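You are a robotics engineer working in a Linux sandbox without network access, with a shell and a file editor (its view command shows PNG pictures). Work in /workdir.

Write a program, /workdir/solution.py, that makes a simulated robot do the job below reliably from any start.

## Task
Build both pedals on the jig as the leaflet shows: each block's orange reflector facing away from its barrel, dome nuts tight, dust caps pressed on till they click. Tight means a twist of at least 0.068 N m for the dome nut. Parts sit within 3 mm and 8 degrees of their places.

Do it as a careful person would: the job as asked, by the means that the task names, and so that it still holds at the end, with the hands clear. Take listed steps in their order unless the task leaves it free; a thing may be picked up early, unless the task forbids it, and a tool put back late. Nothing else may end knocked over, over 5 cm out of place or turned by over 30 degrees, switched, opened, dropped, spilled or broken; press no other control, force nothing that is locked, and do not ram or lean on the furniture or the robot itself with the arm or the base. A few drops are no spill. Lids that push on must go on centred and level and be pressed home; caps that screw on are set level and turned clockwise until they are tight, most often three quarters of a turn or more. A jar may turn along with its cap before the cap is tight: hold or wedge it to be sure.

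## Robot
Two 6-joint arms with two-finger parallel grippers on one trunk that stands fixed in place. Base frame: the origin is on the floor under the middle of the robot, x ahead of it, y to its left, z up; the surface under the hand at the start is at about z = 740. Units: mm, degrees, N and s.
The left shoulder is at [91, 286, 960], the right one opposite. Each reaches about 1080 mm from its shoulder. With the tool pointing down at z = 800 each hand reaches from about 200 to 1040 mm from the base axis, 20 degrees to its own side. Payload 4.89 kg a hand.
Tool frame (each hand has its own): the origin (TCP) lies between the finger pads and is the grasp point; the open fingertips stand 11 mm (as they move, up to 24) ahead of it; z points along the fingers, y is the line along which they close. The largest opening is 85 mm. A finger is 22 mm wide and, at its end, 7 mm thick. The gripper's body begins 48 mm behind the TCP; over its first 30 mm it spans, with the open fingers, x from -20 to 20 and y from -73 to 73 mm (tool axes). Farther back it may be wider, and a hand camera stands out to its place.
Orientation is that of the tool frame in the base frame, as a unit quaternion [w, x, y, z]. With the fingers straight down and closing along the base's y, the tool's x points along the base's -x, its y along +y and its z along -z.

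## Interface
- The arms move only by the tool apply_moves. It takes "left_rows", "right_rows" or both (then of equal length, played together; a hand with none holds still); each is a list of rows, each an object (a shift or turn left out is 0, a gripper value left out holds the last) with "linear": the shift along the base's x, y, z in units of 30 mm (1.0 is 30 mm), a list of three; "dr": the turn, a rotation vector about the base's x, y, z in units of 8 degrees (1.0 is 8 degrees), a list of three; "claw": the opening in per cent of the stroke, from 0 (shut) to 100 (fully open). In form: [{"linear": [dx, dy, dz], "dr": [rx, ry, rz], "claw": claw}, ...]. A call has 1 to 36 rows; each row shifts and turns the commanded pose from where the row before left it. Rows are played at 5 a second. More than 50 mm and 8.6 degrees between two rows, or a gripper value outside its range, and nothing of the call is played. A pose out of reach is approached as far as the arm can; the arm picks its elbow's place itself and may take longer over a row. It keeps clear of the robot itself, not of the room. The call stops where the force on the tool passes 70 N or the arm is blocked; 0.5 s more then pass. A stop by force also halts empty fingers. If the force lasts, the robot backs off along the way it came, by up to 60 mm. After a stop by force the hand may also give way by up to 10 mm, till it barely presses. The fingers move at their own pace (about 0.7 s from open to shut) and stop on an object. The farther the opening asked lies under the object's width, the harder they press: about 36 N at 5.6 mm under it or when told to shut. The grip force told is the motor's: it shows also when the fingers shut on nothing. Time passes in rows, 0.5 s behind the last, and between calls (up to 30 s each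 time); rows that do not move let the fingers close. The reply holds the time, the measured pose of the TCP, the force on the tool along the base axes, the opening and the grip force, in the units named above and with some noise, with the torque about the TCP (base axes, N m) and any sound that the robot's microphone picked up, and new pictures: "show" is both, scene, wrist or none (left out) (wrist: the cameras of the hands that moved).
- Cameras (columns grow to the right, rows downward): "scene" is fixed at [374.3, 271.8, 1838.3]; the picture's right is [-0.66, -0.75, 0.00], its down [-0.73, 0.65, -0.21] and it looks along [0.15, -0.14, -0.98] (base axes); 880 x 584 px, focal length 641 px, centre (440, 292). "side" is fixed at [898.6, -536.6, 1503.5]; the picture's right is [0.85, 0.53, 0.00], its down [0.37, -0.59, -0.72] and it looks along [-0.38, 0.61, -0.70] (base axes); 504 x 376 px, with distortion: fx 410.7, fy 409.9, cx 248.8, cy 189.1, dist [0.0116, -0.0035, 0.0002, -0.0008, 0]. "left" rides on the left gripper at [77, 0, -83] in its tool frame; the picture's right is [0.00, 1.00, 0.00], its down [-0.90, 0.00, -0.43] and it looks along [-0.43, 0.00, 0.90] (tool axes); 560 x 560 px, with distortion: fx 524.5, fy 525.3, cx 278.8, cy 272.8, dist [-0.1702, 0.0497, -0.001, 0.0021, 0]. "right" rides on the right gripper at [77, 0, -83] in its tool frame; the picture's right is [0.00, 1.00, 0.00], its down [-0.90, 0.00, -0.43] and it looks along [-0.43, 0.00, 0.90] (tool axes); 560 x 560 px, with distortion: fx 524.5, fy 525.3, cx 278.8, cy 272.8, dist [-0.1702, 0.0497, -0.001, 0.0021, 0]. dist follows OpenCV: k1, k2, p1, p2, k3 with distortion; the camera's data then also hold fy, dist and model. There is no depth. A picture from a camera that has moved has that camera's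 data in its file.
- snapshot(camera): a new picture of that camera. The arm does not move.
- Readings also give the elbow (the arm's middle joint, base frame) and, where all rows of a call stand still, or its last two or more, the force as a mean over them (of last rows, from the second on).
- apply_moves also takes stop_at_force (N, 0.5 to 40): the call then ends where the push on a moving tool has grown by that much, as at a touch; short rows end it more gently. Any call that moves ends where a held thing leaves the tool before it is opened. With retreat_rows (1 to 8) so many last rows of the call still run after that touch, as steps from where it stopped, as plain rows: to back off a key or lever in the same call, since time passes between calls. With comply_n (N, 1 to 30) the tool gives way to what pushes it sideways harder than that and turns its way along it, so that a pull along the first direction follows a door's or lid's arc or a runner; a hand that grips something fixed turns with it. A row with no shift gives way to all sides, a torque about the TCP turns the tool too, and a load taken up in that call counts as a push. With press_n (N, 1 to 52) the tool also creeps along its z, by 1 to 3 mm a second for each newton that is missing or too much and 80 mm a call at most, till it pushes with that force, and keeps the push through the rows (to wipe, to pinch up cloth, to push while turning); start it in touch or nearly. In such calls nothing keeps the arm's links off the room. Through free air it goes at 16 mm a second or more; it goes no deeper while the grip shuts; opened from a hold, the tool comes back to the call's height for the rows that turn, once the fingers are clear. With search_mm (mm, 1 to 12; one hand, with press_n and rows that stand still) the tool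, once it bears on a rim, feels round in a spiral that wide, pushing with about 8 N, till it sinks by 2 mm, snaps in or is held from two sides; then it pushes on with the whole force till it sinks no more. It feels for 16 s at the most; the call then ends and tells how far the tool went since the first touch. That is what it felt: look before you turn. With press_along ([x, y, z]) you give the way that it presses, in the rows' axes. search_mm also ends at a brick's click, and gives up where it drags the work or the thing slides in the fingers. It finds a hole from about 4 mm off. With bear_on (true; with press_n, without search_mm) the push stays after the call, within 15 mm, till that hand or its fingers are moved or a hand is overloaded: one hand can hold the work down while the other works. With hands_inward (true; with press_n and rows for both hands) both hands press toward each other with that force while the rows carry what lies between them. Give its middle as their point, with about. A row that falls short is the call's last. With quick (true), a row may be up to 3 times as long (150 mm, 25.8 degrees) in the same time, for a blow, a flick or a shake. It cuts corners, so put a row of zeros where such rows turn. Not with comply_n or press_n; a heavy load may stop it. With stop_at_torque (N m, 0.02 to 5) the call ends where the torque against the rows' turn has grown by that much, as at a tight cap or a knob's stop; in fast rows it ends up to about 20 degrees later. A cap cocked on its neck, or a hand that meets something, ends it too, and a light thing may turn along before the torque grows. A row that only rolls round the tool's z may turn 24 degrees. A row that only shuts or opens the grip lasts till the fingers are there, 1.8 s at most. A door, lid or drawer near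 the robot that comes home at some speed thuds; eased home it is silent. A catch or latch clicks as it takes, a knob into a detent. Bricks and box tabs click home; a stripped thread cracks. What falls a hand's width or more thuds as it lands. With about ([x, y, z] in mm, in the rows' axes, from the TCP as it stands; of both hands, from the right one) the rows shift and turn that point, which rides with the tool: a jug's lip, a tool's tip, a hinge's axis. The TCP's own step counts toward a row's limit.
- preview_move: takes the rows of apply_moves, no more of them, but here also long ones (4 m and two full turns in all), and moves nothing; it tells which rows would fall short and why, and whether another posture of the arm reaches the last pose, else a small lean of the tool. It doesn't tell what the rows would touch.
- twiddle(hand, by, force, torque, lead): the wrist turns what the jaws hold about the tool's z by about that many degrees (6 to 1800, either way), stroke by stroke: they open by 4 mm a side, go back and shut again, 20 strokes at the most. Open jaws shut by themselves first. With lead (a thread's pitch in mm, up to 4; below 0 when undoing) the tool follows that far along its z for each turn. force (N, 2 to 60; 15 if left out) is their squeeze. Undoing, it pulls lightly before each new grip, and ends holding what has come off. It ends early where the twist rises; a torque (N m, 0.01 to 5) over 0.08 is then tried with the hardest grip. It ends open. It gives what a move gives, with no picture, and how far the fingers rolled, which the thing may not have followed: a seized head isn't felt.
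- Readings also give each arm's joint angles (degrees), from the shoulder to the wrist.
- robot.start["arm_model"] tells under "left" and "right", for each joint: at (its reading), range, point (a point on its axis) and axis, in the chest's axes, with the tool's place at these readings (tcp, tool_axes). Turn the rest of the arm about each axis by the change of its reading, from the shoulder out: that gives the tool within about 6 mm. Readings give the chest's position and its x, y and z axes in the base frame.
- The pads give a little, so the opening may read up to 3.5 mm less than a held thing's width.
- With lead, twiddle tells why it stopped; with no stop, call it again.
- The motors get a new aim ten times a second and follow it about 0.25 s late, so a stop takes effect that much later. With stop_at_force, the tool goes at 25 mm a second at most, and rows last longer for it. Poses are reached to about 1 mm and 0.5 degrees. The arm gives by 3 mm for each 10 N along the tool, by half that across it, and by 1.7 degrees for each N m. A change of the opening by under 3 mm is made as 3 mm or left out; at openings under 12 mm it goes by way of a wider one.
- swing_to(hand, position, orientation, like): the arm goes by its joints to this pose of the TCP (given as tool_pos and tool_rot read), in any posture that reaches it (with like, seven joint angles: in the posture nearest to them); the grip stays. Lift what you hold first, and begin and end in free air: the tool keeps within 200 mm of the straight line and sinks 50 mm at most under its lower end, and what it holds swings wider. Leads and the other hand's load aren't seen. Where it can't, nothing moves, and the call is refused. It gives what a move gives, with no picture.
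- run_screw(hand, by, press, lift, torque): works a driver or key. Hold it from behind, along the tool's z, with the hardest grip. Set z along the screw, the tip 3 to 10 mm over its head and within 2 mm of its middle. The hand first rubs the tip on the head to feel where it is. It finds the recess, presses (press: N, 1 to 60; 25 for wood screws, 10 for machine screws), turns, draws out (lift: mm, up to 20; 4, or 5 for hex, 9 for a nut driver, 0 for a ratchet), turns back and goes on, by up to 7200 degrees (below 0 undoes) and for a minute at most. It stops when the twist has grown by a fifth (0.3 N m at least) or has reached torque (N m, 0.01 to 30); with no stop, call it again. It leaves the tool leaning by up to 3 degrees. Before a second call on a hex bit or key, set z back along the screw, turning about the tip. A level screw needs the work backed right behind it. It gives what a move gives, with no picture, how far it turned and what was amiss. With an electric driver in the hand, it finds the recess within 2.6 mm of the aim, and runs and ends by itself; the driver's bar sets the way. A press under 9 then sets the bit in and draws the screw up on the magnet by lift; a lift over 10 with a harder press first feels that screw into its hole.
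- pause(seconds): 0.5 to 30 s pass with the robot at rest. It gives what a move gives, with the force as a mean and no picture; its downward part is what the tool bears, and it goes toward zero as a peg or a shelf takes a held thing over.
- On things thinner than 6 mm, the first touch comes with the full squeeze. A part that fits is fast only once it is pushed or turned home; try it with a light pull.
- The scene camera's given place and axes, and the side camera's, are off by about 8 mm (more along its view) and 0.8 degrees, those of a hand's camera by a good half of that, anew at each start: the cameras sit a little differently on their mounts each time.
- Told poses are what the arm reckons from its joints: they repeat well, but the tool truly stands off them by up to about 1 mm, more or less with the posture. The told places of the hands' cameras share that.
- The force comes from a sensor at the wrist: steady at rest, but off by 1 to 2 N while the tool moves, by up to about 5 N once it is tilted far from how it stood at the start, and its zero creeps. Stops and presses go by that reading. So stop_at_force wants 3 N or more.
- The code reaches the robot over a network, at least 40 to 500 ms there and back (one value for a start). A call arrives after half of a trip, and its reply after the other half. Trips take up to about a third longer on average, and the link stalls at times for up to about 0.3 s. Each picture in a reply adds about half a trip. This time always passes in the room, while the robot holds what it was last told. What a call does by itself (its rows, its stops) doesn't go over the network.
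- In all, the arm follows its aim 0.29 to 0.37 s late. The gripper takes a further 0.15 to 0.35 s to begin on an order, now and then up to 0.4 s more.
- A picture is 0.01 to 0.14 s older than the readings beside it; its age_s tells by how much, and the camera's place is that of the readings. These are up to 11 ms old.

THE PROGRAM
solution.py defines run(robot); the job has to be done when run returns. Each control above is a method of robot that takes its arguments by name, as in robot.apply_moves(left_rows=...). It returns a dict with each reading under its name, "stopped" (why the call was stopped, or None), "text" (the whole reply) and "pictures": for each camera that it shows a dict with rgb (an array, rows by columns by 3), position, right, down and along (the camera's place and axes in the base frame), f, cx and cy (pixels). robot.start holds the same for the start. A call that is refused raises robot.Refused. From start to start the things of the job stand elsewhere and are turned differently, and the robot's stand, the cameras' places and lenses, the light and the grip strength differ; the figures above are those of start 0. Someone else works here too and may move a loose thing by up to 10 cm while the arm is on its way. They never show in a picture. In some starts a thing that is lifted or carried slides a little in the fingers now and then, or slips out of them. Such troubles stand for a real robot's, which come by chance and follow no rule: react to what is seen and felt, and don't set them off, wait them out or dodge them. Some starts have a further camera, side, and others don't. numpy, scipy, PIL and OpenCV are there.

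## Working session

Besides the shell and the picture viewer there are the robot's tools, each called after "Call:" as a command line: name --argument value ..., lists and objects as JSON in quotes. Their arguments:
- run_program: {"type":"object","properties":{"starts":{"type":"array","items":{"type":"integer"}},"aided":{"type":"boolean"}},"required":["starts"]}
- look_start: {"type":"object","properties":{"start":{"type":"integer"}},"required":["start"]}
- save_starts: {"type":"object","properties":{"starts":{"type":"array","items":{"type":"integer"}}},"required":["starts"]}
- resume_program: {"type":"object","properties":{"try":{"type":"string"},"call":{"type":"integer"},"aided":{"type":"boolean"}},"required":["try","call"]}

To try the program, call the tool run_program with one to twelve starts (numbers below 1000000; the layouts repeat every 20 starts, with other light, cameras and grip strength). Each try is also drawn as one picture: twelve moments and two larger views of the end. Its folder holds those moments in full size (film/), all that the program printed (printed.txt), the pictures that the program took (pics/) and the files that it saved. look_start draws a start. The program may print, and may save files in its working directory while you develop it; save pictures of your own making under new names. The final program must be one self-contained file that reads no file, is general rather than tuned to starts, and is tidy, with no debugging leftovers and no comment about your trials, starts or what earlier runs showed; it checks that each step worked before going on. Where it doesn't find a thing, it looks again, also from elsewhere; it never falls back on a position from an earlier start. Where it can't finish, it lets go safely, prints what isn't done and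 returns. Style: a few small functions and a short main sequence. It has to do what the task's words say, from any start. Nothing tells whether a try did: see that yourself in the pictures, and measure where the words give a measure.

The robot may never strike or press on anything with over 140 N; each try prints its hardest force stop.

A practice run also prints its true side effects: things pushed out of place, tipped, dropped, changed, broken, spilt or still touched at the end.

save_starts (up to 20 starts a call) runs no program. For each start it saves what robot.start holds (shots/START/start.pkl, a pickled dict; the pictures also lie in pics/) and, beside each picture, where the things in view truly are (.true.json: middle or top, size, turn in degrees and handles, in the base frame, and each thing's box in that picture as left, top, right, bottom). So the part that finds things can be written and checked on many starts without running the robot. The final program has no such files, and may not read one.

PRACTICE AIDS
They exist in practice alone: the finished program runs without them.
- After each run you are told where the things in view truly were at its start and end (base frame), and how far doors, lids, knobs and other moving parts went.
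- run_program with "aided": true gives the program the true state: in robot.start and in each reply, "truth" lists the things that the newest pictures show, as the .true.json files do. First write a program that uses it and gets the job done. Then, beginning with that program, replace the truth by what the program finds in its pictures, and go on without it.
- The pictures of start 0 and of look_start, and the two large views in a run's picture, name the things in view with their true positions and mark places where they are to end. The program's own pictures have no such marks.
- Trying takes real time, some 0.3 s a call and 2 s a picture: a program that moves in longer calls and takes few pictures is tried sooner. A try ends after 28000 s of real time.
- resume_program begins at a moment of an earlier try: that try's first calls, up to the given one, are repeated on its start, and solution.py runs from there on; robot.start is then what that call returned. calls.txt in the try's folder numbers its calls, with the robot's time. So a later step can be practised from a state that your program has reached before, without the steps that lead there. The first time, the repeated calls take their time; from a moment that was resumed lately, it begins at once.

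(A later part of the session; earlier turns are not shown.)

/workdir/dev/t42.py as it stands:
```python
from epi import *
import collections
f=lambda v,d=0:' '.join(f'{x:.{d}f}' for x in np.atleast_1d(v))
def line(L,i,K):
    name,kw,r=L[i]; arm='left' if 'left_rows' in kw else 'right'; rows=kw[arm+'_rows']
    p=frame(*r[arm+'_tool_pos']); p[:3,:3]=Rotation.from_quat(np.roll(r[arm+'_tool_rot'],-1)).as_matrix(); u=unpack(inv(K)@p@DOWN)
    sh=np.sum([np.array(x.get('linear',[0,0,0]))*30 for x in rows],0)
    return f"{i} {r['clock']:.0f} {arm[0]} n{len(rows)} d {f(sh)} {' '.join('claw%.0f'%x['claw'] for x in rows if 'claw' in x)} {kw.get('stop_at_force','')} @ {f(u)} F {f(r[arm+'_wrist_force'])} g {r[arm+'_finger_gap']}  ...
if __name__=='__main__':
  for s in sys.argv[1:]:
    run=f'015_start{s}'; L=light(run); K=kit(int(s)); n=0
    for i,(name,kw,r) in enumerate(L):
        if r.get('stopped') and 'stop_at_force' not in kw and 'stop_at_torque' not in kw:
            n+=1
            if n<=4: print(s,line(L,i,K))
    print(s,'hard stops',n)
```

View /workdir/runs/019_start155/film.png

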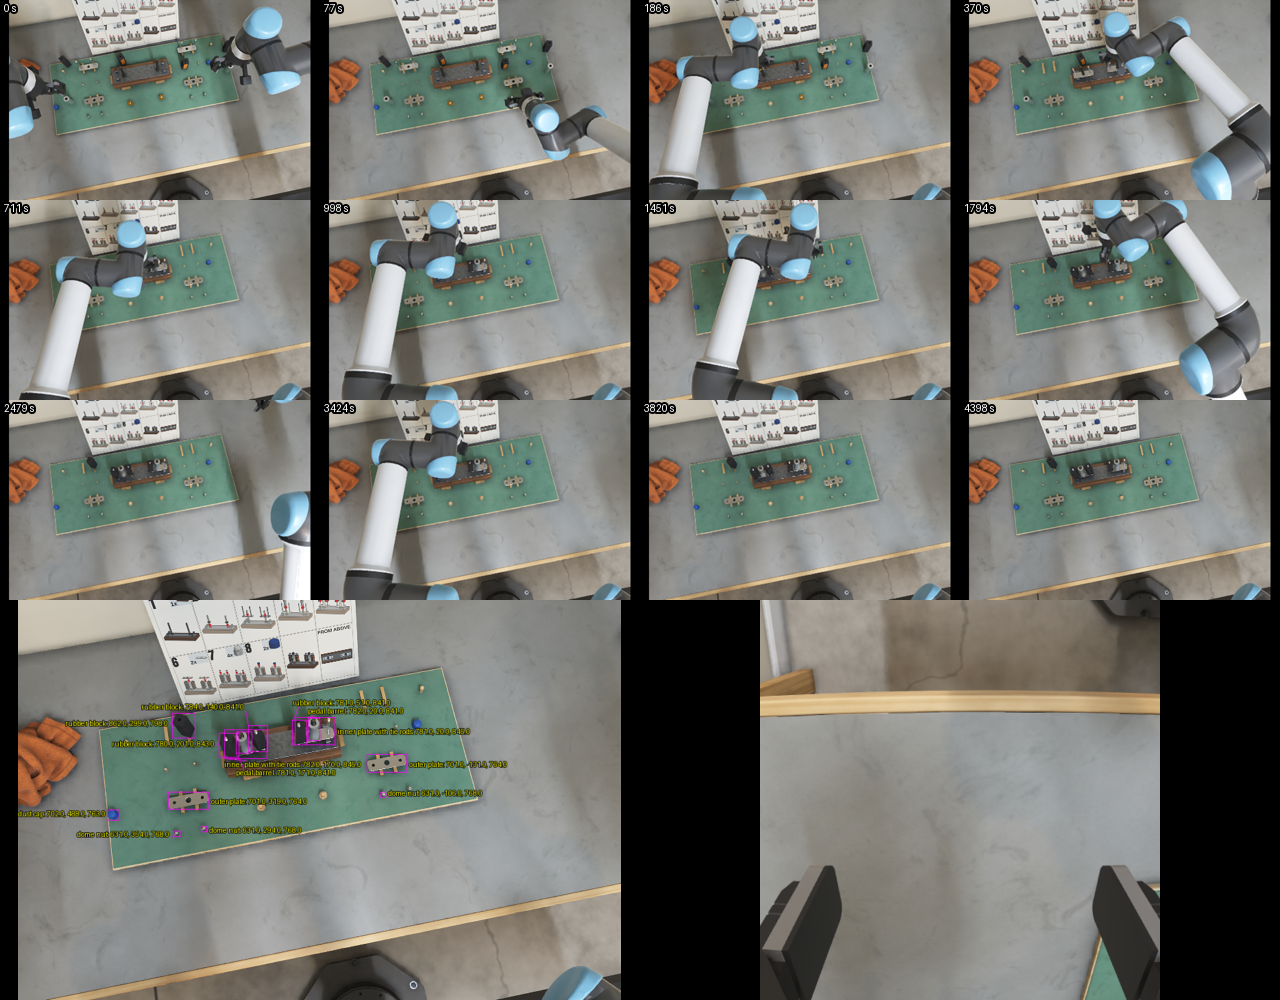

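```bash
cd /workdir; cat src/b_parts.py src/c_vision.py
```

```text
# ---------------------------------------------------------------- the kit

TABLE_HEIGHT, BOARD_THICKNESS = 740.0, 14.0
BOARD_SIZE, BOARD_MIDDLE, BOARD_RIM = np.array([338.0, 822.0]), np.array([-37.0, 0.0]), 6.0
JIG_TOP, SPINDLE_Y, SPINDLE_TOP = 32.0, 75.0, 141.0
ROD_Y, ROD_TOP = 31.0, 134.5
SPINDLE = [(5.5, 36), (5.5, SPINDLE_TOP - 4), (2.8, SPINDLE_TOP)]
JIG = Thing(Shape([slab(60.4, 250, 27, JIG_TOP)]
                  + [lathe(p, 0, y) for y in (-SPINDLE_Y, SPINDLE_Y) for p in (SPINDLE, [(9, 30), (9, 39.5)])]
                  + [slab(7, 10.5, 30, 52.5, x, y) for x in (-17.7, 17.7) for y in (-102.8, 102.8)], step=4), frame())
PLINTH = Thing(Shape([slab(89.5, 259, 0, 29)], step=6), frame())
RESTS = Thing(Shape([solid * [1, side, 1] for side in (-1, 1) for solid in (
    *(slab(50, 8, 0, 8, x, y) for x, y in ((-80, 208), (-80, 242), (80, 205), (80, 255))),
    *(slab(9.5, 39, 0, 8, x, 78) for x in (-51.3, 51.3)), slab(39, 7, 0, 8, 0, 137),
    *(lathe([(r, 0), (r, h)], x, y, 8) for r, h, x, y in (
        (9, 7, -125, 70), (4.5, 16, -125, 70), (4.5, 8, -150, 200), (4.5, 8, -150, 260),
        (2.5, 15, 0, 200), (2.5, 15, 0, 265), (5, 22, 80, 340))))], step=4), frame())
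ROOM = Thing(Shape([slab(*BOARD_SIZE, -40, 0, *BOARD_MIDDLE), slab(3000, 3000, -60, -BOARD_THICKNESS),
                    slab(40, 3000, -60, 900, 380)], step=200), frame())  # the board, the table and the wall
LEAFLET = Thing(Shape([np.vstack([slab(150, 421, -15, -14, 220), slab(4, 421, 243, 244, 290)])], step=8), frame())
OPEN = np.array([-145.0, 0.0, 0.0])  # a spot of the board where there is room
SUPPORTS = ((JIG_TOP, (0, 0), (60, 250)), (28.0, (0, 0), (90, 260)),  # height, middle and size of jig, plinth, board and table
            (0.0, BOARD_MIDDLE, BOARD_SIZE), (-BOARD_THICKNESS, (0, 0), (700, 1300)))


def over(spot, middle, size, margin=0.0):
    return (abs(np.subtract(spot, middle)) < np.divide(size, 2) + margin).all()


def support(spot):
    """The height at which a thing would lie at this spot."""
    return next((level for level, middle, size in SUPPORTS if over(spot, middle, size)), -BOARD_THICKNESS)


@dataclass(eq=False)
class Kind:
    """A kind of part. Its frame lies in the middle of its underside; the jaws close along its y."""
    name: str
    shape: Shape
    paint: str  # its colour, see View.paint
    width: float  # between the jaws
    grip: float  # height of the fingertips on it
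    period: float  # the turn after which it is gripped the same; 0 for a round part
    seat: float  # height of its underside in the finished pedal
    offsets: tuple = (0,)  # its places along the pedal, from the spindle; those off the middle are on a rod
    early: float = 0.0  # how far above its seat the hand lets go of it
    rests: tuple = ()  # where it waits on the left half of the board, as (x, y, z, yaw)
    lying: tuple = ()  # its other stable attitudes, as (pitch, roll)
    plain: float = 0.42  # the least match at which it counts as seen


ROD = [(3, 2), (3, 86), (1.6, 87.5)]
BARREL_END = [(11, 0), (11, 11), (8, 21)]
DOME = [(4.8, 5)] + [(4.8 * np.cos(a), 8.2 + 4.8 * np.sin(a)) for a in np.radians([0, 22, 44, 66, 85])]
REFLECTOR = Shape([slab(1, 16, 10, 62, 12.5)], step=1.5)  # in the frame of its block
REFLECTOR_FACE = grid([12.5], span(4, 4), np.linspace(14, 58, 8))


def holes(height, *circles):
    """The rims of upright holes (radius, x) through a part."""
    return [(ring(radius, z, x), UP if z else -UP) for z in (0, height) for radius, x in circles]


BEARING = Kind("bearing", Shape([lathe([(11.8, 0), (11.8, 7)], n=32)], holes(7, (5.9, 0))),
               "brass", 24, 0.0, 0, 39.5, early=38, rests=((-125, 70, 7, 0),))
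INNER = Kind("inner plate", Shape([slab(26, 88, 0, 4, fillet=7)] + [lathe(ROD, 0, y, 12) for y in (-ROD_Y, ROD_Y)],
                                  holes(4, (6.1, 0))),
             "steel", 68, 71.0, 180, 47.0, rests=((80, 230, 8, 0),), lying=((97, 0),))
BARREL = Kind("barrel", Shape([lathe(BARREL_END), lathe([(9, 5), (9, 67)]), lathe([(r, 72 - z) for r, z in BARREL_END])],
                              holes(72, (6, 0))),
              "steel", 22, 55.0, 0, 51.0, lying=((90, 0),))
BLOCK = Kind("block", Shape([slab(24, 24.5, 0, 72, fillet=1.5)], holes(72, (3.5, 0))),
             "black", 24.5, 52.0, 90, 51.0, (ROD_Y, -ROD_Y), lying=((90, 0),))
OUTER = Kind("outer plate", Shape([slab(88, 26, 0, 4, fillet=7)], holes(4, (6.1, 0), (3.5, ROD_Y), (3.5, -ROD_Y))),
             "steel", 26, -1.5, 180, 123.0, rests=((-80, 225, 8, 90),))
NUT = Kind("dome nut", Shape([lathe([(5.77, 0), (5.77, 7)], n=6), lathe(DOME)], step=1.5),
           "steel", 10, 1.3, 60, 127.0, (ROD_Y, -ROD_Y), early=5, rests=((-150, 200, 8, 0), (-150, 260, 8, 0)),
           lying=((0, 90),), plain=0.25)
CAP = Kind("dust cap", Shape([lathe([(10.4, 0), (10.4, 13.7), (7.8, 17)], n=32)], [(ring(6, 0), -UP)]),
           "blue", 21, 5.0, 0, 127.5, early=2, lying=((90, 0), (180, 0)))
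TIGHT = 0.068  # the least twist of a tight nut, in N m
STEPS = (BEARING, INNER, BARREL, BLOCK, OUTER, NUT, CAP)


def on_rests(kind):
    """Parts of this kind, one on each of its rests."""
    return [Thing(kind.shape, frame(x, side * y, z, yaw), kind) for (x, y, z, yaw), side in product(kind.rests, (1, -1))]


# ---------------------------------------------------------------- seeing

PACKING = np.float32(128)


def packed(image):
    """The image in fixed point, to save memory; sample() reads it."""
    return (image * PACKING).round().astype(np.int16)


def sample(image, pixels):
    pixels = np.ascontiguousarray(pixels, np.float32)
    return cv2.remap(image, pixels if pixels.ndim == 3 else pixels[None], None, cv2.INTER_LINEAR,
                     borderMode=cv2.BORDER_REPLICATE) / PACKING


def blurred(image, by):
    return cv2.GaussianBlur(np.asarray(image, np.float32), (0, 0), by)


class View:
    """A picture with its camera's pose, and the things known to stand in front of the camera."""

    def __init__(self, picture, pose, covers=()):
        self.pose, self.covers = pose, list(covers)
        self.focal = np.array([picture["f"], picture.get("fy", picture["f"])])
        self.middle = np.array([picture["cx"], picture["cy"]])
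        self.dist = np.array(picture.get("dist", np.zeros(5)), float)
        self.rgb, self.maps = picture["rgb"], {}
        self.size = np.array(self.rgb.shape[1::-1])
        self.tone = packed(12 * np.sqrt(blurred(self.rgb, 0.8) + 10))  # lifts the faint edges on dark rubber

    @property
    def eye(self):
        return self.pose[:3, 3]

    def pixels(self, points):
        q = put(inv(self.pose), points)
        x, y = np.moveaxis(q[..., :2] / q[..., 2:].clip(1e-3), -1, 0)
        k1, k2, p1, p2, k3 = self.dist
        r = (x * x + y * y).clip(0, 1.2)
        scale = 1 + r * (k1 + r * (k2 + r * k3))
        return np.stack([x * scale + 2 * p1 * x * y + p2 * (r + 2 * x * x),
                         y * scale + 2 * p2 * x * y + p1 * (r + 2 * y * y)], -1) * self.focal + self.middle

    def inside(self, pixels):
        return ((pixels > 2) & (pixels < self.size - 3)).all(-1)

    def shows(self, points, others=()):
        """Which of the points are in the picture, with nothing in front of them."""
        shown = self.inside(self.pixels(points))
        for cover in [*self.covers, *others]:
            if shown.any():
                back = inv(cover.pose)
                shown[shown] = ~cover.shape.hides(put(back, self.eye), put(back, points[shown]))
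        return shown

    def paint(self, name):
        """Where the picture has this colour, from 0 to 1."""
        if name not in self.maps:
            smooth = blurred(self.rgb, 1.3)
            r, g, b = np.moveaxis(np.log(smooth + 8), -1, 0)
            level = np.log(np.percentile(smooth.max(2), 70) + 8)
            margins = {
                "green": lambda: [g - r - 0.17, g - b + 0.08],
                "blue": lambda: [b - g - 0.3, b - r - 0.5],
                "brass": lambda: [g - b - 0.45, 0.45 - (r - g)],
                "orange": lambda: [r - b - 0.38, r - g - 0.12],
                "black": lambda: [level - 0.3 - np.maximum(r, g), 0.2 - abs(g - r), 0.45 - abs(b - g)],
                "steel": lambda: [0.3 - (g - r), 0.35 - (r - b), 0.3 - (b - g), g - level + 0.7],
            }[name]()
            self.maps[name] = packed((np.min(margins, 0) * 8 + 0.5).clip(0, 1))
        return self.maps[name]

    def grain(self, blur):
        if blur not in self.maps:
            self.maps[blur] = packed(grain_of(self.tone / PACKING, blur))
        return self.maps[blur]

    def edges(self, thing, others=()):
        """The thing's visible edge points, their normals in the picture, their lengths there, and their share."""
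        shown = thing.shape.outline(put(inv(thing.pose), self.eye))
        points = put(thing.pose, thing.shape.points[shown])
        strokes = self.pixels(points + 0.1 * thing.shape.strokes[shown] @ thing.pose[:3, :3].T) - self.pixels(points)
        lengths = norm(strokes, axis=1) + 1e-9
        free = self.shows(points, others)
        normals = strokes[:, ::-1] * [1, -1] / lengths[:, None]
        return points[free], normals[free], 10 * lengths[free], free.mean()

    def nearest_edges(self, points, normals, reach):
        """The picture's edge next to each point, along its normal, and that edge's strength."""
        steps = span(reach + 1, 0.5)
        pixels = self.pixels(points)
        profile = sample(self.tone, pixels[:, None] + steps[:, None] * normals[:, None])
        slope = norm(profile[:, 2:] - profile[:, :-2], axis=2)
        before, here, after, steps = slope[:, :-2], slope[:, 1:-1], slope[:, 2:], steps[2:-2]
        peaks = np.sqrt(here) * (here >= before) * (here >= after) * np.exp(-0.5 * (steps / reach) ** 2)
        best = np.arange(len(points)), peaks.argmax(1)
        bend = np.minimum(before[best] - 2 * here[best] + after[best], -1e-6)
        offset = steps[best[1]] + 0.25 * ((before[best] - after[best]) / bend).clip(-1, 1)
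        return pixels + offset[:, None] * normals, (here[best] / 7).clip(0, 1) ** 2 * (peaks[best] > 0)


def camera_pose(picture):
    pose = frame(*picture["position"])
    pose[:3, :3] = Rotation.from_matrix(np.array([picture[k] for k in ("right", "down", "along")]).T).as_matrix()
    return pose


def grain_of(image, blur):
    """Strength and direction of the edges, as the cosine and sine of the doubled angle."""
    dx, dy = (cv2.Sobel(image, -1, *order, scale=1 / 8) for order in ((1, 0), (0, 1)))
    xx, yy, xy = (blurred(cv2.transform(a * b, np.ones((1, 3))), blur) for a, b in ((dx, dx), (dy, dy), (dx, dy)))
    return np.dstack([xx - yy, 2 * xy]) / (xx + yy + 3 + 3 * np.median((xx + yy)[::4, ::4]))[..., None]


def doubled(normals):
    return np.c_[normals[:, 0] ** 2 - normals[:, 1] ** 2, 2 * normals[:, 0] * normals[:, 1]]


def match(thing, views, others=(), shifts=np.zeros((1, 3)), blur=0.7):
    """How well the thing's edges agree with the pictures' (up to 1), for each shift of it."""
    total, length, seen = np.zeros(len(shifts)), 1e-9, 0.0
    for view in views:
        points, normals, lengths, share = view.edges(thing, others)
        if share:
            points, normals, lengths = (rows[::int(max(blur - 1, 1))] for rows in (points, normals, lengths))
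            grain = sample(view.grain(blur), view.pixels(points + shifts[:, None]))
            total += (grain * doubled(normals) * lengths[:, None]).sum((1, 2))
            length, seen = length + lengths.sum(), seen + share
    return total / length * min(1.0, seen / (0.4 * min(len(views), 3)))


def painted(points, paints, views, others=()):
    """The share of these colours at the points, and how many of them were seen."""
    seen = [np.max([sample(view.paint(name), view.pixels(points))[0] for name in paints], 0)[view.shows(points, others)]
            for view in views]
    seen = np.concatenate([[], *seen])
    return seen.sum() / max(len(seen), 1), len(seen)


def ranked(entries):
    """Entries that begin with a score, the best first."""
    return sorted(entries, key=lambda entry: -entry[0])


def scan(thing, poses, shifts, views, others=(), blur=1.2):
    """The best match among the poses, each tried at all the shifts."""
    found = []
    for pose in poses:
        scores = match(Thing(thing.shape, pose), views, others, shifts, blur)
        found.append((scores.max(), frame(*shifts[scores.argmax()]) @ pose))
    return replace(thing, pose=ranked(found)[0][1])


def refine(things, views, slack, others=(), axes=np.eye(4), reaches=(4, 3, 2, 1.5)):
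    """Moves the things as one, to fit the edges. slack: how freely they shift along and turn about the axes."""
    pivot = frame(*things[0].centre)
    pivot[:3, :3] = axes[:3, :3]
    slack, state = np.array(slack, float), np.zeros(6)

    def motion(amounts):
        x, y, z, roll, pitch, yaw = amounts * slack
        return pivot @ frame(x, y, z, yaw, pitch, roll) @ inv(pivot)

    def misses(amounts):
        moved = motion(amounts)
        return np.concatenate([((view.pixels(put(moved, points)) - found) * normals).sum(1)
                               for view, points, normals, found, _ in pairs])

    for reach in reaches:
        group, pairs = [thing.moved(motion(state)) for thing in things], []
        for view, thing in product(views, group):
            points, normals, lengths, _ = view.edges(thing, [*others, *(t for t in group if t is not thing)])
            if len(points):
                found, strength = view.nearest_edges(points, normals, reach)
                pairs.append((view, put(inv(motion(state)), points), normals, found, strength * lengths / 8))
        if not pairs:
            break
        miss, step = misses(state), np.zeros(6)
        slopes = np.array([(misses(state + 0.01 * e) - miss) / 0.01 for e in np.eye(6)]).T
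        for _ in range(4):
            weights = np.concatenate([pair[4] for pair in pairs]) / (1 + (3 * (miss + slopes @ step) / reach) ** 2)
            step = -np.linalg.solve(slopes.T @ (slopes * weights[:, None]) + np.eye(6), slopes.T @ (weights * miss) + state)
        state += step
    return [thing.moved(motion(state)) for thing in things]


def find_board(pictures):
    """The kit's rough pose in the base frame, from the green of its board; None if that does not show."""
    views = [View(picture, camera_pose(picture)) for picture in pictures]
    xs, ys = np.arange(100, 1400, 5.0), np.arange(-900, 900, 5.0)
    ground = grid(xs, ys, [TABLE_HEIGHT + BOARD_THICKNESS]).reshape(len(xs), len(ys), 3)
    green = sum(sample(view.paint("green") - 0.25, view.pixels(ground)) * view.inside(view.pixels(ground)) for view in views)
    found = []
    for yaw in span(60, 1.5):
        local = put(frame(yaw=-yaw), grid(span(450, 5), span(450, 5))).reshape(181, 181, 3)
        cover = cv2.filter2D(green, -1, (abs(local[..., :2]) < BOARD_SIZE / 2 - BOARD_RIM).all(2).astype(np.float32),
                             borderType=cv2.BORDER_CONSTANT)
        found.append((cover.max() * 25 / BOARD_SIZE.prod(), ground.reshape(-1, 3)[cover.argmax()], yaw))
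    share, middle, yaw = ranked(found)[0]
    return frame(*middle, yaw) @ frame(*-BOARD_MIDDLE) if share > 0.25 else None


def plan_grain(views, plane, fineness):
    """The views' edges, laid on a level grid of points and averaged, on a finer grid."""
    def fine(values):
        return cv2.resize(values.astype(np.float32), None, fx=fineness, fy=fineness)

    grain, weight = 0.0, 0.3
    for view in views:
        pixels = view.pixels(plane)
        nearness = fine(view.inside(pixels) * (300 / norm(plane - view.eye, axis=2)) ** 2)[..., None]
        grain, weight = grain + grain_of(sample(view.tone, fine(pixels)), 0.8) * nearness, weight + nearness
    return grain / weight


def likely_places(kind, attitude, views, supports, around=(0, 0), within=700.0, cell=1.25):
    """The part at this pitch and roll, wherever its outline shows on one of the supports; the best first."""
    pose = Thing(kind.shape, frame(0, 0, 0, 0, *attitude)).grounded().pose
    shown = kind.shape.outline(put(inv(pose), 1e5 * UP))
    points, strokes = put(pose, kind.shape.points[shown]), kind.shape.strokes[shown] @ pose[:3, :3].T
    points, strokes = (rows[norm(strokes[:, :2], axis=1) > 2 * abs(strokes[:, 2])] for rows in (points, strokes))
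    lengths, reach = norm(strokes, axis=1)[:, None], int(norm(points[:, :2], axis=1).max() / cell) + 2
    found = []
    for level, middle, size in supports:
        xs, ys = (np.arange(max(m - s / 2 - 15, a - within), min(m + s / 2 + 15, a + within), 4 * cell)
                  for m, s, a in zip(middle, size, around))
        if min(len(xs), len(ys)) < 3:
            continue
        grain = plan_grain(views, grid(xs, ys, [level + np.median(points[:, 2])]).reshape(len(xs), -1, 3), 4)
        best = yaws = np.zeros(grain.shape[:2], np.float32)
        for yaw in np.arange(0, 360 if abs(pose[2, 2]) < 0.7 else kind.period or 1, 7.5):
            turn, kernel = frame(yaw=yaw), np.zeros((2 * reach + 1, 2 * reach + 1, 2), np.float32)
            cells = (put(turn, points) / cell + reach + 0.5).astype(int)
            np.add.at(kernel, (cells[:, 0], cells[:, 1]), doubled(put(turn, strokes) * [1, -1, 0] / lengths) * lengths)
            score = sum(cv2.filter2D(grain[..., k], -1, kernel[..., k]) for k in (0, 1)) / lengths.sum()
            best, yaws = np.maximum(best, score), np.where(score > best, yaw, yaws)
        for i, j in np.argwhere((best == cv2.dilate(best, np.ones((15, 15), np.uint8))) & (best > 0.1)):
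            spot = xs[0] + cell * (i - 1.5), ys[0] + cell * (j - 1.5)
            if level >= support(spot) and over(spot, middle, size, 5):
                found.append((best[i, j], Thing(kind.shape, frame(*spot, level, yaws[i, j]) @ pose, kind)))
    return [part for _, part in ranked(found)[:150]]


def likely_tumbles(kind, views, around, within):
    """The part in all attitudes, each where it matches best with its lowest corner down; the best first."""
    shifts = np.array([(x, y, support(around + (x, y))) for x, y in product(span(within, 6), repeat=2)])
    found = []
    for pitch, yaw in product(span(80, 20), range(0, 360, 20)):
        for roll in np.linspace(0, 180, int(9 * np.cos(np.radians(pitch))) + 1):
            part = Thing(kind.shape, frame(0, 0, 0, yaw, pitch, roll), kind).grounded().moved(frame(*around))
            scores = match(part, views, (), shifts, 5)
            found.append((scores.max(), part.moved(frame(*shifts[scores.argmax()]))))
    return [part for _, part in ranked(found)]


def colouring(part, views, others=()):
    """The share of the part that has its proper colour."""
    paints = (part.kind.paint, "orange") if part.kind is BLOCK else (part.kind.paint,)
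    return painted(put(part.pose, part.shape.core), paints, views, others)[0]


def belief(part, views, others=()):
    return match(part, views, others)[0] * min(1.0, colouring(part, views, others) / 0.45)


def settle(part, views, others, within=3.0):
    """The part at the pose nearby that fits the views best."""
    turns = span(within * 2, 6) if part.kind.period or abs(part.pose[2, 2]) < 0.7 else [0]
    part = scan(part, [part.turned(turn).pose for turn in turns], grid(span(within, 1), span(within, 1)), views, others)
    return refine([part], views, (3, 3, 0.5, 0.5, 0.5, 5), others)[0]


def propped(part, views, others):
    """The part at the tilt and place nearby that fit the views best, as when it leans on something."""
    for blur, turn, shift in ((4, 10, 4), (4, 10, 4), (3, 6, 3), (2, 4, 2), (1.2, 2, 1)):
        poses = [part.turned(*turns).pose for turns in product((-turn, 0, turn), repeat=3)]
        part = scan(part, poses, grid(*[span(2 * shift, shift)] * 3), views, others, blur)
    return refine([part], views, (3, 3, 3, 5, 5, 5), others)[0]


def reflector_turn(block, view, others):
    """How far the block is turned from its pose, by the edges of its reflector; None if that does not show."""
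    poses = [block.pose @ frame(yaw=yaw) for yaw in span(66, 3)]
    poses = [pose for pose in poses if painted(put(pose, REFLECTOR_FACE), ("orange",), [view], others)[0] > 0.4]
    if not poses:
        return None
    reflector = scan(Thing(REFLECTOR, block.pose), poses, grid(span(1, 1), span(1, 1)), [view], others)
    reflector, = refine([reflector], [view], (1.5, 1.5, 1.5, 0, 0, 30), others, reaches=(3, 2, 1.5, 1.5, 1.5))
    return unpack(inv(block.pose) @ reflector.pose)[3] if match(reflector, [view], others) > 0.6 else None
```

```bash
cd /workdir; cat src/a_geometry.py; grep -n "" runs/019_start146/log.txt | sed -n 72,100p | cut -c1-200
```

```text
"""Builds two pedals on the jig, step by step as the leaflet shows.

Every part is found by matching the edges of its model to the hand cameras' pictures. It is looked at
once more before it is gripped, lowered on to its spindle or rod by feel, and checked by eye or ear.
A part that lies awkwardly, or has been dropped or moved, is searched for and stood up first.

Lengths are in mm and angles in degrees. A pose is a 4 x 4 matrix, unless said otherwise in the kit's
frame: on the board under the middle of the jig, x toward the leaflet, y along the jig, z up.
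"""
from contextlib import suppress
from dataclasses import dataclass, field, replace
from functools import lru_cache
from itertools import islice, product

import cv2
import numpy as np
from numpy.linalg import inv, norm
from scipy.optimize import least_squares
from scipy.spatial import ConvexHull
from scipy.spatial.transform import Rotation


class Trouble(Exception):
    """A step did not work; it is tried again after a fresh look."""


# ---------------------------------------------------------------- poses

def frame(x=0.0, y=0.0, z=0.0, yaw=0.0, pitch=0.0, roll=0.0):
    pose = np.eye(4)
    pose[:3, 3] = x, y, z
    if yaw or pitch or roll:
        pose[:3, :3] = Rotation.from_euler("ZYX", [yaw, pitch, roll], degrees=True).as_matrix()
    return pose


def unpack(pose):
    """The six numbers that frame() would make this pose from."""
    r = pose[:3, :3]
    angles = np.arctan2([r[1, 0], -r[2, 0], r[2, 1]], [r[0, 0], np.hypot(r[0, 0], r[1, 0]), r[2, 2]])
    return np.r_[pose[:3, 3], np.degrees(angles)]


def put(pose, points):
    return np.asarray(points) @ pose[:3, :3].T + pose[:3, 3]


def raised(pose, by):
    return frame(z=by) @ pose


def grid(xs, ys=(0.0,), zs=(0.0,)):
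    return np.array(list(product(xs, ys, zs)), float)


def span(half, step):
    return np.arange(-half, half + step / 2, step)


def wrap(angle, period=360.0):
    return (angle + period / 2) % period - period / 2


DOWN = np.diag([-1.0, 1.0, -1.0, 1.0])  # the tool pointing down, its camera toward the robot
UP = np.array([0.0, 0.0, 1.0])


# ---------------------------------------------------------------- models

def ring(radius, z, x=0.0, y=0.0, n=24):
    a = np.arange(n) * 2 * np.pi / n
    return np.c_[x + radius * np.cos(a), y + radius * np.sin(a), np.full(n, float(z))]


def lathe(profile, x=0.0, y=0.0, n=24):
    """Corners of a round solid with this profile of (radius, height)."""
    return np.vstack([ring(radius, z, x, y, n) for radius, z in profile])


def slab(size_x, size_y, bottom, top, x=0.0, y=0.0, fillet=0.0):
    """Corners of a box, its upright edges rounded."""
    cores = grid([x - size_x / 2 + fillet, x + size_x / 2 - fillet],
                 [y - size_y / 2 + fillet, y + size_y / 2 - fillet], [bottom, top])
    return np.vstack([core + ring(fillet, 0, n=16 if fillet else 1) for core in cores])


def sampled(edges, step):
    """Rows of point, stroke, the faces on both sides and sharpness, along edges (end, end, face, face, sharp)."""
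    rows = []
    for a, b, *faces, sharp in edges:
        n = int(np.ceil(norm(b - a) / step))
        rows += [np.r_[a + (b - a) * (i + 0.5) / n, (b - a) / n, *faces, sharp] for i in range(n)]
    return np.array(rows)


def hull_edges(hull):
    normals = hull.equations[:, :3]
    for i, k in product(range(len(normals)), range(3)):
        j, ends = hull.neighbors[i, k], hull.points[hull.simplices[i, [k - 1, k - 2]]]
        if i < j and normals[i] @ normals[j] < 0.9999:
            yield *ends, normals[i], normals[j], normals[i] @ normals[j] < 0.55


class Shape:
    """Convex solids, and loops (corners, facing) drawn on them, sampled along their edges and in their cores."""

    def __init__(self, solids, loops=(), step=3.0):
        hulls = [ConvexHull(corners) for corners in solids]
        rows = [sampled(hull_edges(hull), step) for hull in hulls]
        self.corners = np.vstack(solids)
        self.centre = (self.corners.min(0) + self.corners.max(0)) / 2
        self.solids = [(np.unique(hull.equations.round(5), axis=0), hull.min_bound, hull.max_bound) for hull in hulls]
        self.core = np.vstack([0.7 * row[::3, :3] + 0.15 * (low + high) for row, (_, low, high) in zip(rows, self.solids)])
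        rows += [sampled(((a, b, facing, facing, True) for a, b in zip(corners, np.roll(corners, 1, 0))), step)
                 for corners, facing in loops]
        self.points, self.strokes, self.face_a, self.face_b, sharp = np.hsplit(np.vstack(rows), [3, 6, 9, 12])
        self.sharp = sharp[:, 0] > 0

    def hides(self, eye, points):
        """Which of the points this shape hides from the eye."""
        hidden = np.zeros(len(points), bool)
        low, high = np.minimum(points.min(0), eye), np.maximum(points.max(0), eye)
        for planes, solid_low, solid_high in self.solids:
            if (solid_low < high).all() and (solid_high > low).all() and (planes[:, :3] @ eye > -planes[:, 3]).any():
                a, b = (p @ planes[:, :3].T + planes[:, 3] + 0.2 for p in (points, eye))
                t = a / np.where(a == b, 1e-9, a - b)
                hidden |= np.where(a > b, t, 0).max(1).clip(0) < np.where(a <= b, t, 1).min(1).clip(None, 1)
        return hidden

    def outline(self, eye):
        """Indices of the edge points that show as edges from the eye."""
        a, b = (((eye - self.points) * face).sum(1) > 0 for face in (self.face_a, self.face_b))
        shown = np.flatnonzero((a ^ b) | (a & b & self.sharp))
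        return shown[~self.hides(eye, self.points[shown])]

    def distance(self, points, far):
        """How near the points come to the shape (below 0: inside), up to far."""
        for planes, low, high in self.solids:
            near = points[((points > low - far) & (points < high + far)).all(1)]
            if len(near):
                far = min(far, (near @ planes[:, :3].T + planes[:, 3]).max(1).min())
        return far


@dataclass(eq=False)
class Thing:
    shape: Shape
    pose: np.ndarray
    kind: "Kind" = None

    @property
    def centre(self):
        return put(self.pose, self.shape.centre)

    @property
    def bottom(self):
        return put(self.pose, self.shape.corners)[:, 2].min()

    @property
    def upright(self):
        return self.pose[2, 2] > np.cos(np.radians(5))

    def moved(self, motion):
        return replace(self, pose=motion @ self.pose)

    def turned(self, yaw=0.0, pitch=0.0, roll=0.0):
        """The thing turned about its middle."""
        return self.moved(frame(*self.centre, yaw, pitch, roll) @ frame(*-self.centre))

    def grounded(self):
        """The thing on the plane z = 0, with its middle over the origin."""
        return self.moved(frame(*-self.centre[:2], -self.bottom))

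    def overlaps(self, others):
        return any(other.shape.distance(put(inv(other.pose) @ self.pose, self.shape.core), 0) < 0 for other in others)


def clearance(thing, others, far=20.0):
    """The least distance between a thing and any of the others, up to far."""
    for other in others:
        relative = inv(other.pose) @ thing.pose
        corners = put(relative, thing.shape.corners)
        if ((corners.min(0) < other.shape.corners.max(0) + far).all()
                and (corners.max(0) > other.shape.corners.min(0) - far).all()):
            far = other.shape.distance(np.vstack([corners, put(relative, thing.shape.points)]), far)
            far = thing.shape.distance(put(inv(relative), other.shape.points), far)
    return far


def fingertip(gap):
    """How far the fingertips stand ahead of the TCP at this opening."""
    return np.sqrt(57.15 ** 2 - (gap / 2 - 6) ** 2) - 33.15


@lru_cache(None)
def gripper(gap):
    """The hand and wrist in the tool frame, at this opening."""
    tip, half = fingertip(gap), gap / 2
    solids = [slab(40, 84, -104, -48), lathe([(39, -190), (39, -103)], n=8), lathe([(62, -300), (62, -190)], n=8),
              slab(26, 34, -120, -83, -46), slab(34, 32, -118, -85, 84)]
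    for side in (-1, 1):
        pad = slab(22, 7, tip - 38, tip, 0, half + 3.5)
        links = np.vstack([slab(30, 30, tip - 50, tip - 38, 0, half + 17), slab(38, 64, -90, -70, 0, 42)])
        solids += [s * [1, side, 1] for s in (pad, slab(15, 6, tip - 38, tip - 6, 0, half + 10), links)]
    return Shape(solids, step=6)


def hand_at(tool, gap):
    return Thing(gripper(round(gap)), tool)
72:  aside dome nut [-14.  62. 132.  85.  -0.  90.]
73:    recheck dome nut 0.44 [0.1 0.2 0. ]
74:    seen dome nut [-145.    1.] 0.51 [-145.    1.    5.] 90
75:  aside dome nut [-138.    1.    5.  -90.    0.   90.]
76:    recheck dome nut 0.0 [0.2 0.2 0. ]
77:Trying again: the dome nut is not where it was.
78:  clock 1136.9
79:    seen dome nut [-145.    1.] 0.46 [-145.    1.    5.] 90
80:  aside dome nut [-138.    1.    5.  -89.   -0.   90.]
81:    recheck dome nut 0.0 [ 0.  -0.1  0. ]
82:Trying again: the dome nut is not where it was.
83:  clock 1186.8
84:    seen dome nut [-145.    1.] 0.4 [-145.    1.    5.] 90
85:  aside dome nut [-138.    1.    5.  -89.   -0.   90.]
86:  drag dome nut True
87:    seen dome nut [-146.  -11.] 0.49 [-146.  -11.    5.] 90
88:  aside dome nut [-141.  -15.    5. -118.   -0.   90.]
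89:    recheck dome nut 0.0 [-0.1  0.4 -0. ]
90:Trying again: the dome nut is not where it was.
91:  clock 1309.1
92:    seen dome nut [-146.  -11.] 0.44 [-147.  -11.    5.] 90
93:  aside dome nut [-141.  -14.    5. -119.   -0.   90.]
94:    recheck dome nut 0.0 [0.2 0.2 0. ]
95:Trying again: the dome nut is not where it was.
96:  clock 1357.9
97:    seen dome nut [-147.  -11.] 0.41 [-146.  -11.    5.] 90
98:  aside dome nut [-141.  -14.    5. -119.   -0.   90.]
99:  drag dome nut True
100:    seen dome nut [-144.   -7.] 0.4 [-138.   -9.    5.] 90
```

```bash
cd /workdir; cat dev/t67.py | head -40; grep -n "" runs/019_start146/log.txt | sed -n 60,73p | cut -c1-200; ls runs/019_start146/pics | wc -l; awk '{print}' runs/019_start146/calls.txt | grep -n "" | sed -n '1,3p'; cat dev/rec.py
```

```text
from t42 import *
def show(run,a,b):
    L=light(run); K=kit(int(run.split('start')[1])); i=a; tq=[]
    for i in range(a,b+1):
        n,kw,r=L[i]; arm='left' if 'left_rows' in kw else 'right'; rows=kw[arm+'_rows']
        if rows==[{}] and not r['pictures']: tq.append(r[arm+'_torque'][2]); continue
        if rows==[{'dr':[0,0,-0.5]}]:
            if tq: print(f'{1000*np.mean(tq):.0f}',end=' '); tq=[]
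            print(f"[{r[arm+'_finger_gap']}]",end=''); continue
        if tq: print(f'{1000*np.mean(tq):.0f} ({len(tq)})'); tq=[]
        print(line(L,i,K)[:125], 'T' if 'stop_at_torque' in kw else '', r['text'].partition('heard:')[2].partition('\n')[0][:40])
        if r.get('truth') and r['pictures'] and len(sys.argv)>4: print('     ',[(t['name'][:6],(inv(K)@np.r_[t['centre'],1])[:3].round(1).tolist(),round(t['yaw'])) for t in r['truth'] if t['name'] in('dome nut','outer plate')])
if __name__=='__main__': show(sys.argv[1],int(sys.argv[2]),int(sys.argv[3]))
60:    recheck dome nut 0.39 [-0.4  0.7 -0. ]
61:    on dome nut (0, 0) 1.0 [-0.   0.4]
62:  seated dome nut left 865.8 0.14 [-0.1 75.1 -0.6]
63:    recheck dome nut 0.43 [-0.1  0.3 -0. ]
64:  FORCED [-0. 44.] 138 885.7
65:  seated dome nut left 892.1 -0.03 [ 0.  75.2 -0.7]
66:Trying again: the dome nut is not in its place.
67:  clock 892.1
68:    seen dome nut [  15. -120.] 0.2 [  1. -44. 139.] 0
69:    seen dome nut [  9. -38.] 0.19 [ -3. -36. 133.] 0
70:    seen dome nut [-19. -36.] 0.17 [ 10. -44. 134.] 0
71:    seen dome nut [-7. 62.] 0.53 [ -7.  62. 132.] 90
72:  aside dome nut [-14.  62. 132.  85.  -0.  90.]
73:    recheck dome nut 0.44 [0.1 0.2 0. ]
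474
1:1 4.3 s apply_moves
2:2 5.6 s apply_moves
3:3 6.5 s apply_moves


# ---- development only: records all replies
import pickle as _pickle, time as _time


class Recorder:
    def __init__(self, robot):
        self._robot, self.start, self.Refused = robot, robot.start, robot.Refused
        self._file = open("calls.pkl", "wb")
        self._put("start", {}, robot.start)

    def _put(self, name, kw, reply):
        reply = dict(reply, wall=_time.time(), cpu=_time.process_time())
        if reply.get("pictures"):
            reply["pictures"] = {k: {**p, "rgb": cv2.imencode(".png", p["rgb"])[1]} for k, p in reply["pictures"].items()}
        _pickle.dump((name, kw, reply), self._file)
        self._file.flush()

    def __getattr__(self, name):
        def call(**kw):
            reply = getattr(self._robot, name)(**kw)
            self._put(name, kw, reply)
            return reply
        return call


_run = run


def run(robot):
    import sys
    out, sys.stdout = sys.stdout, open("log.txt", "w", buffering=1)
    try:
        _run(Recorder(robot))
    finally:
        sys.stdout = out
        print("".join(line[:80].rstrip() + "\n" for line in open("log.txt") if not line.startswith(" "))[-330:])
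```

```bash
cd /workdir/dev; cat t42.py | head -50; awk '$2>1040 && $2<1140' ../runs/019_start146/calls.txt | sed -n '1p;$p'; awk '$2>1990' ../runs/019_start146/calls.txt | sed -n '1p;$p'
```

```text
from epi import *
import collections
f=lambda v,d=0:' '.join(f'{x:.{d}f}' for x in np.atleast_1d(v))
def line(L,i,K):
    name,kw,r=L[i]; arm='left' if 'left_rows' in kw else 'right'; rows=kw[arm+'_rows']
    p=frame(*r[arm+'_tool_pos']); p[:3,:3]=Rotation.from_quat(np.roll(r[arm+'_tool_rot'],-1)).as_matrix(); u=unpack(inv(K)@p@DOWN)
    sh=np.sum([np.array(x.get('linear',[0,0,0]))*30 for x in rows],0)
    return f"{i} {r['clock']:.0f} {arm[0]} n{len(rows)} d {f(sh)} {' '.join('claw%.0f'%x['claw'] for x in rows if 'claw' in x)} {kw.get('stop_at_force','')} @ {f(u)} F {f(r[arm+'_wrist_force'])} g {r[arm+'_finger_gap']} {(r['stopped'] or '')[:150]}"
if __name__=='__main__':
  for s in sys.argv[1:]:
    run=f'015_start{s}'; L=light(run); K=kit(int(s)); n=0
    for i,(name,kw,r) in enumerate(L):
        if r.get('stopped') and 'stop_at_force' not in kw and 'stop_at_torque' not in kw:
            n+=1
            if n<=4: print(s,line(L,i,K))
    print(s,'hard stops',n)
425 1042.0 s apply_moves
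458 1138.3 s apply_moves
720 1992.9 s apply_moves
746 2041.6 s apply_moves
```

```bash
cd /workdir/dev; python t67.py 019_start146 425 460 t | cut -c1-220; python t67.py 019_start146 718 734 | cut -c1-200; cat epi.py | head -60
```

```text
425 1042 l n6 d 183 -58 -66   @ -77 61 195 0 0 0 F 1 -0 0 g 85.1   
426 1043 l n1 d 0 0 0   @ -78 61 195 0 -0 -0 F 0 -0 0 g 85.1   
      [('outer ', [-0.4, 75.6, 125.0], -90), ('outer ', [-0.4, -75.4, 125.0], -89), ('dome n', [0.6, 106.6, 139.0], -151), ('dome n', [-7.4, 61.6, 132.0], 87), ('dome n', [-150.4, -200.4, 14.0], -90)]
427 1047 l n18 d 105 -60 -0   @ 28 -0 195 120 -0 0 F 1 -0 1 g 85.1   
428 1048 l n1 d 0 0 0   @ 28 0 195 120 -0 0 F 1 0 1 g 85.1   
      [('outer ', [-0.4, 75.6, 125.0], -90), ('outer ', [-0.4, -75.4, 125.0], -89), ('dome n', [0.6, 106.6, 139.0], -151), ('dome n', [-7.4, 61.6, 132.0], 87), ('dome n', [-150.4, -200.4, 14.0], -90)]
429 1056 l n34 d -0 122 0   @ 28 122 195 -120 0 -0 F 0 -1 0 g 85.1   
430 1056 l n1 d 0 0 0   @ 28 122 195 -120 0 -0 F -0 -0 1 g 85.1   
      [('outer ', [-0.4, 75.6, 125.0], -90), ('outer ', [-0.4, -75.4, 125.0], -89), ('dome n', [0.6, 106.6, 139.0], -151), ('dome n', [-7.4, 61.6, 132.0], 87), ('dome n', [-150.4, -200.4, 14.0], -90)]
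431 1062 l n5 d -36 -61 7   @ -8 62 202 -95 0 0 F 1 -0 0 g 85.1   
432 1062 l n1 d 0 0 0   @ -8 62 202 -95 0 0 F 1 0 0 g 85.1   
      [('outer ', [-0.4, 75.6, 125.0], -90), ('outer ', [-0.4, -75.4, 125.0], -89), ('dome n', [0.6, 106.6, 139.0], -151), ('dome n', [-7.4, 61.6, 132.0], 87), ('dome n', [-150.4, -200.4, 14.0], -90)]
433 1064 l n1 d 0 0 0 claw32  @ -8 62 202 -95 0 0 F 1 0 0 g 26.9   
434 1065 l n1 d -0 -0 0   @ -8 61 202 -95 0 0 F 1 0 0 g 26.9   
435 1068 l n11 d 1 0 -50  5.0 @ -7 61 151 -94 -0 -0 F 1 -0 1 g 26.9   
436 1070 l n1 d 0 0 0 claw0  @ -7 59 152 -94 -0 -0 F 3 -5 1 g 12.8   
437 1071 l n5 d 0 0 20  10 @ -7 61 171 -94 0 -0 F 1 0 0 g 12.8   
438 1078 l n27 d -139 -59 -37   @ -146 1 134 90 -0 0 F 0 0 1 g 12.8   
439 1079 l n4 d 1 1 -75   @ -146 1 60 90 -0 0 F 1 -0 1 g 12.8   
440 1083 l n15 d 0 0 -43  5.0 @ -145 1 24 90 -0 0 F 0 -0 2 g 12.8 stopped in row 15 (left hand): the force on the tool change  
441 1084 l n1 d 0 0 0 claw25  @ -145 1 24 90 -0 0 F 0 0 1 g 22.1   
442 1086 l n9 d 0 0 162   @ -145 2 186 90 -0 0 F 1 0 -0 g 22.1   
443 1088 l n1 d 0 0 0 claw100  @ -145 2 186 90 0 -0 F 1 0 0 g 84.8   
444 1092 l n14 d -70 -2 9   @ -215 -1 195 -0 -0 -0 F 1 1 0 g 84.8   
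445 1093 l n1 d 0 0 0   @ -215 -1 195 -0 -0 -0 F 1 0 1 g 84.8   
      [('outer ', [-0.4, 75.6, 125.0], -90), ('outer ', [-0.4, -74.4, 125.0], -89), ('dome n', [0.6, 106.6, 139.0], -151), ('dome n', [-145.4, 0.6, 5.0], -90), ('dome n', [-150.4, -200.4, 14.0], -90)]
446 1097 l n18 d 104 -60 -0   @ -111 -61 195 120 0 0 F 0 -0 0 g 84.8   
447 1098 l n1 d 0 0 0   @ -111 -61 195 120 0 0 F 0 -0 0 g 84.8   
      [('outer ', [-0.4, 75.6, 125.0], -90), ('outer ', [-0.4, -74.4, 125.0], -89), ('dome n', [0.6, 106.6, 139.0], -151), ('dome n', [-145.4, 0.6, 5.0], -90), ('dome n', [-150.4, -200.4, 14.0], -90)]
448 1105 l n34 d 0 121 -0   @ -111 60 195 -120 0 0 F 0 -0 1 g 84.8   
449 1106 l n1 d 0 0 0   @ -111 60 195 -120 0 -0 F 0 0 0 g 84.8   
      [('outer ', [-0.4, 75.6, 125.0], -90), ('outer ', [-0.4, -74.4, 125.0], -89), ('dome n', [0.6, 106.6, 139.0], -151), ('dome n', [-145.4, 0.6, 5.0], -90), ('dome n', [-150.4, -200.4, 14.0], -90)]
450 1116 l n18 d -104 -60 -0   @ -214 0 195 -0 0 0 F 1 0 1 g 84.8   
451 1117 l n1 d 0 0 0   @ -214 1 195 -0 0 0 F 1 0 1 g 84.8   
      [('outer ', [-0.4, 75.6, 125.0], -90), ('outer ', [-0.4, -74.4, 125.0], -89), ('dome n', [0.6, 106.6, 139.0], -151), ('dome n', [-145.4, 0.6, 5.0], -90), ('dome n', [-150.4, -200.4, 14.0], -90)]
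452 1121 l n18 d 104 -61 0   @ -110 -60 195 121 -0 -0 F -0 -0 1 g 84.8   
453 1122 l n1 d 0 0 0   @ -110 -60 195 120 -0 -0 F -0 -0 1 g 84.8   
      [('outer ', [-0.4, 75.6, 125.0], -90), ('outer ', [-0.4, -74.4, 125.0], -89), ('dome n', [0.6, 106.6, 139.0], -151), ('dome n', [-145.4, 0.6, 5.0], -90), ('dome n', [-150.4, -200.4, 14.0], -90)]
454 1129 l n34 d 0 121 -0   @ -111 62 196 -120 0 0 F 1 0 1 g 84.8   
455 1130 l n1 d 0 0 0   @ -111 62 195 -120 0 -0 F 1 0 1 g 84.8   
      [('outer ', [-0.4, 75.6, 125.0], -90), ('outer ', [-0.4, -74.4, 125.0], -89), ('dome n', [0.6, 106.6, 139.0], -151), ('dome n', [-145.4, 0.6, 5.0], -90), ('dome n', [-150.4, -200.4, 14.0], -90)]
456 1136 l n21 d -42 -61 -60   @ -152 -0 135 -0 -45 -0 F -3 -2 -1 g 84.8   
457 1137 l n1 d 0 0 0   @ -152 -0 135 -0 -45 -0 F -3 -1 -1 g 84.8   
      [('outer ', [-0.4, 75.6, 125.0], -90), ('outer ', [-0.4, -74.4, 125.0], -89), ('dome n', [0.6, 106.6, 139.0], -151), ('dome n', [-145.4, 0.6, 5.0], -90), ('dome n', [-150.4, -200.4, 14.0], -90)]
458 1138 l n3 d 0 0 51   @ -152 -0 185 -0 -45 -0 F -3 -2 -2 g 84.8   
459 1141 l n8 d -63 1 10   @ -216 1 195 0 -0 -0 F 1 0 1 g 84.8   
460 1142 l n1 d 0 0 0   @ -216 1 195 0 -0 -0 F 1 0 1 g 84.8   
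      [('outer ', [-0.4, 75.6, 125.0], -90), ('outer ', [-0.4, -74.4, 125.0], -89), ('dome n', [0.6, 106.6, 139.0], -151), ('dome n', [-145.4, 0.6, 5.0], -90), ('dome n', [-150.4, -200.4, 14.0], -90)]
718 1984 l n18 d 104 -61 0   @ -171 -72 195 120 0 -0 F 1 -0 1 g 84.8   
719 1985 l n1 d 0 0 0   @ -171 -72 195 120 0 -0 F 1 0 0 g 84.8   
720 1993 l n34 d 0 121 -0   @ -171 50 195 -120 -0 0 F 1 -0 0 g 84.8   
721 1994 l n1 d 0 0 0   @ -171 50 195 -120 -0 0 F 1 -1 0 g 84.8   
722 2000 l n17 d -280 426 105   @ -452 475 300 -0 0 -0 F 1 -1 -0 g 84.8   
723 2004 r n18 d 311 554 -165   @ -138 -10 136 -20 23 -0 F 2 -1 -1 g 85.1   
724 2005 r n1 d 0 0 0   @ -138 -11 136 -20 23 -0 F 2 -1 -0 g 85.1   
725 2007 r n1 d 0 0 0 claw28  @ -138 -11 136 -20 23 -0 F 2 -1 -0 g 24.0   
726 2008 r n1 d -1 1 0   @ -139 -9 136 -20 23 -0 F 1 -1 -0 g 24.0   
727 2013 r n22 d 0 -0 -109  5.0 @ -139 -9 27 -20 22 -0 F 1 -1 2 g 24.0   
728 2014 r n1 d 0 0 0 claw0  @ -139 -9 27 -20 22 -0 F 2 -1 3 g 11.5   
729 2016 r n5 d 0 0 20  10 @ -139 -9 46 -20 22 -0 F 1 -1 -1 g 11.5   
730 2020 r n15 d -27 9 89   @ -166 0 136 0 -45 -0 F -1 1 2 g 11.5   
731 2021 r n4 d 1 -1 -75   @ -166 -1 60 -0 -45 0 F -1 1 2 g 11.5   
732 2025 r n15 d -0 -0 -43  5.0 @ -166 -1 25 0 -45 -0 F -1 0 3 g 11.5 stopped in row 15 (right hand): the force on the tool c  
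733 2026 r n1 d 0 0 0 claw24  @ -166 -1 25 0 -45 -0 F -1 1 2 g 20.5   
734 2028 r n9 d 0 0 162   @ -166 -1 187 0 -45 -0 F -1 1 2 g 20.5   
"""Episodes of a stress run: from each loss to the next good grip. Writes a light index of the calls."""
from lib import *
import os,re
def light(run):
    f=f'/workdir/dev/cache/{run}.light.pkl'
    if not os.path.exists(f):
        out=[]
        with open(f'/workdir/runs/{run}/calls.pkl','rb') as h:
            while True:
                at=h.tell()
                try: n,kw,r=pickle.load(h)
                except (EOFError,pickle.UnpicklingError): break
                out.append((n,kw,{**r,'pictures':bool(r.get('pictures')),'at':at}))
        pickle.dump(out,open(f,'wb'))
    return pickle.load(open(f,'rb'))
def full(run,L,i):
    with open(f'/workdir/runs/{run}/calls.pkl','rb') as h: h.seek(L[i][2]['at']); return pickle.load(h)
def episodes(run):
    L=light(run); clocks=np.array([c[2]['clock'] for c in L]); lines=open(f'../runs/{run}/log.txt').read().splitlines(); out=[]
    for j,l in enumerate(lines):
        if l.startswith('DROP'): out.append(dict(kind=l[5:].split(' [')[0].rsplit(' ',2)[0],t0=float(lines[j+1].split()[-1]),line=j,troubles=[],drags=0))
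        elif out and 'injected' not in l:
            if l.startswith('TROUBLE'): out[-1]['troubles'].append(l)
            if l.startswith('  drag'): out[-1]['drags']+=1
    for e,n in zip(out,out[1:]+[dict(t0=clocks[-1])]): e['t']=n['t0']-e['t0']; e['call']=int(np.argmin(abs(clocks-e['t0'])))
    return L,out
if __name__=='__main__':
  for s in sys.argv[2:]:
    run=f'{sys.argv[1]}_start{s}'; L,E=episodes(run)
    print(s,' '.join(f"{e['kind'].split()[-1][:3] if 'plate' not in e['kind'] else e['kind'][:3]}@{e['call']}:{e['t']:.0f}s"+(f"/T{len(e['troubles'])}" if e['troubles'] else '')+(f"/D{e['drags']}" if e['drags'] else '') for e in E))
```

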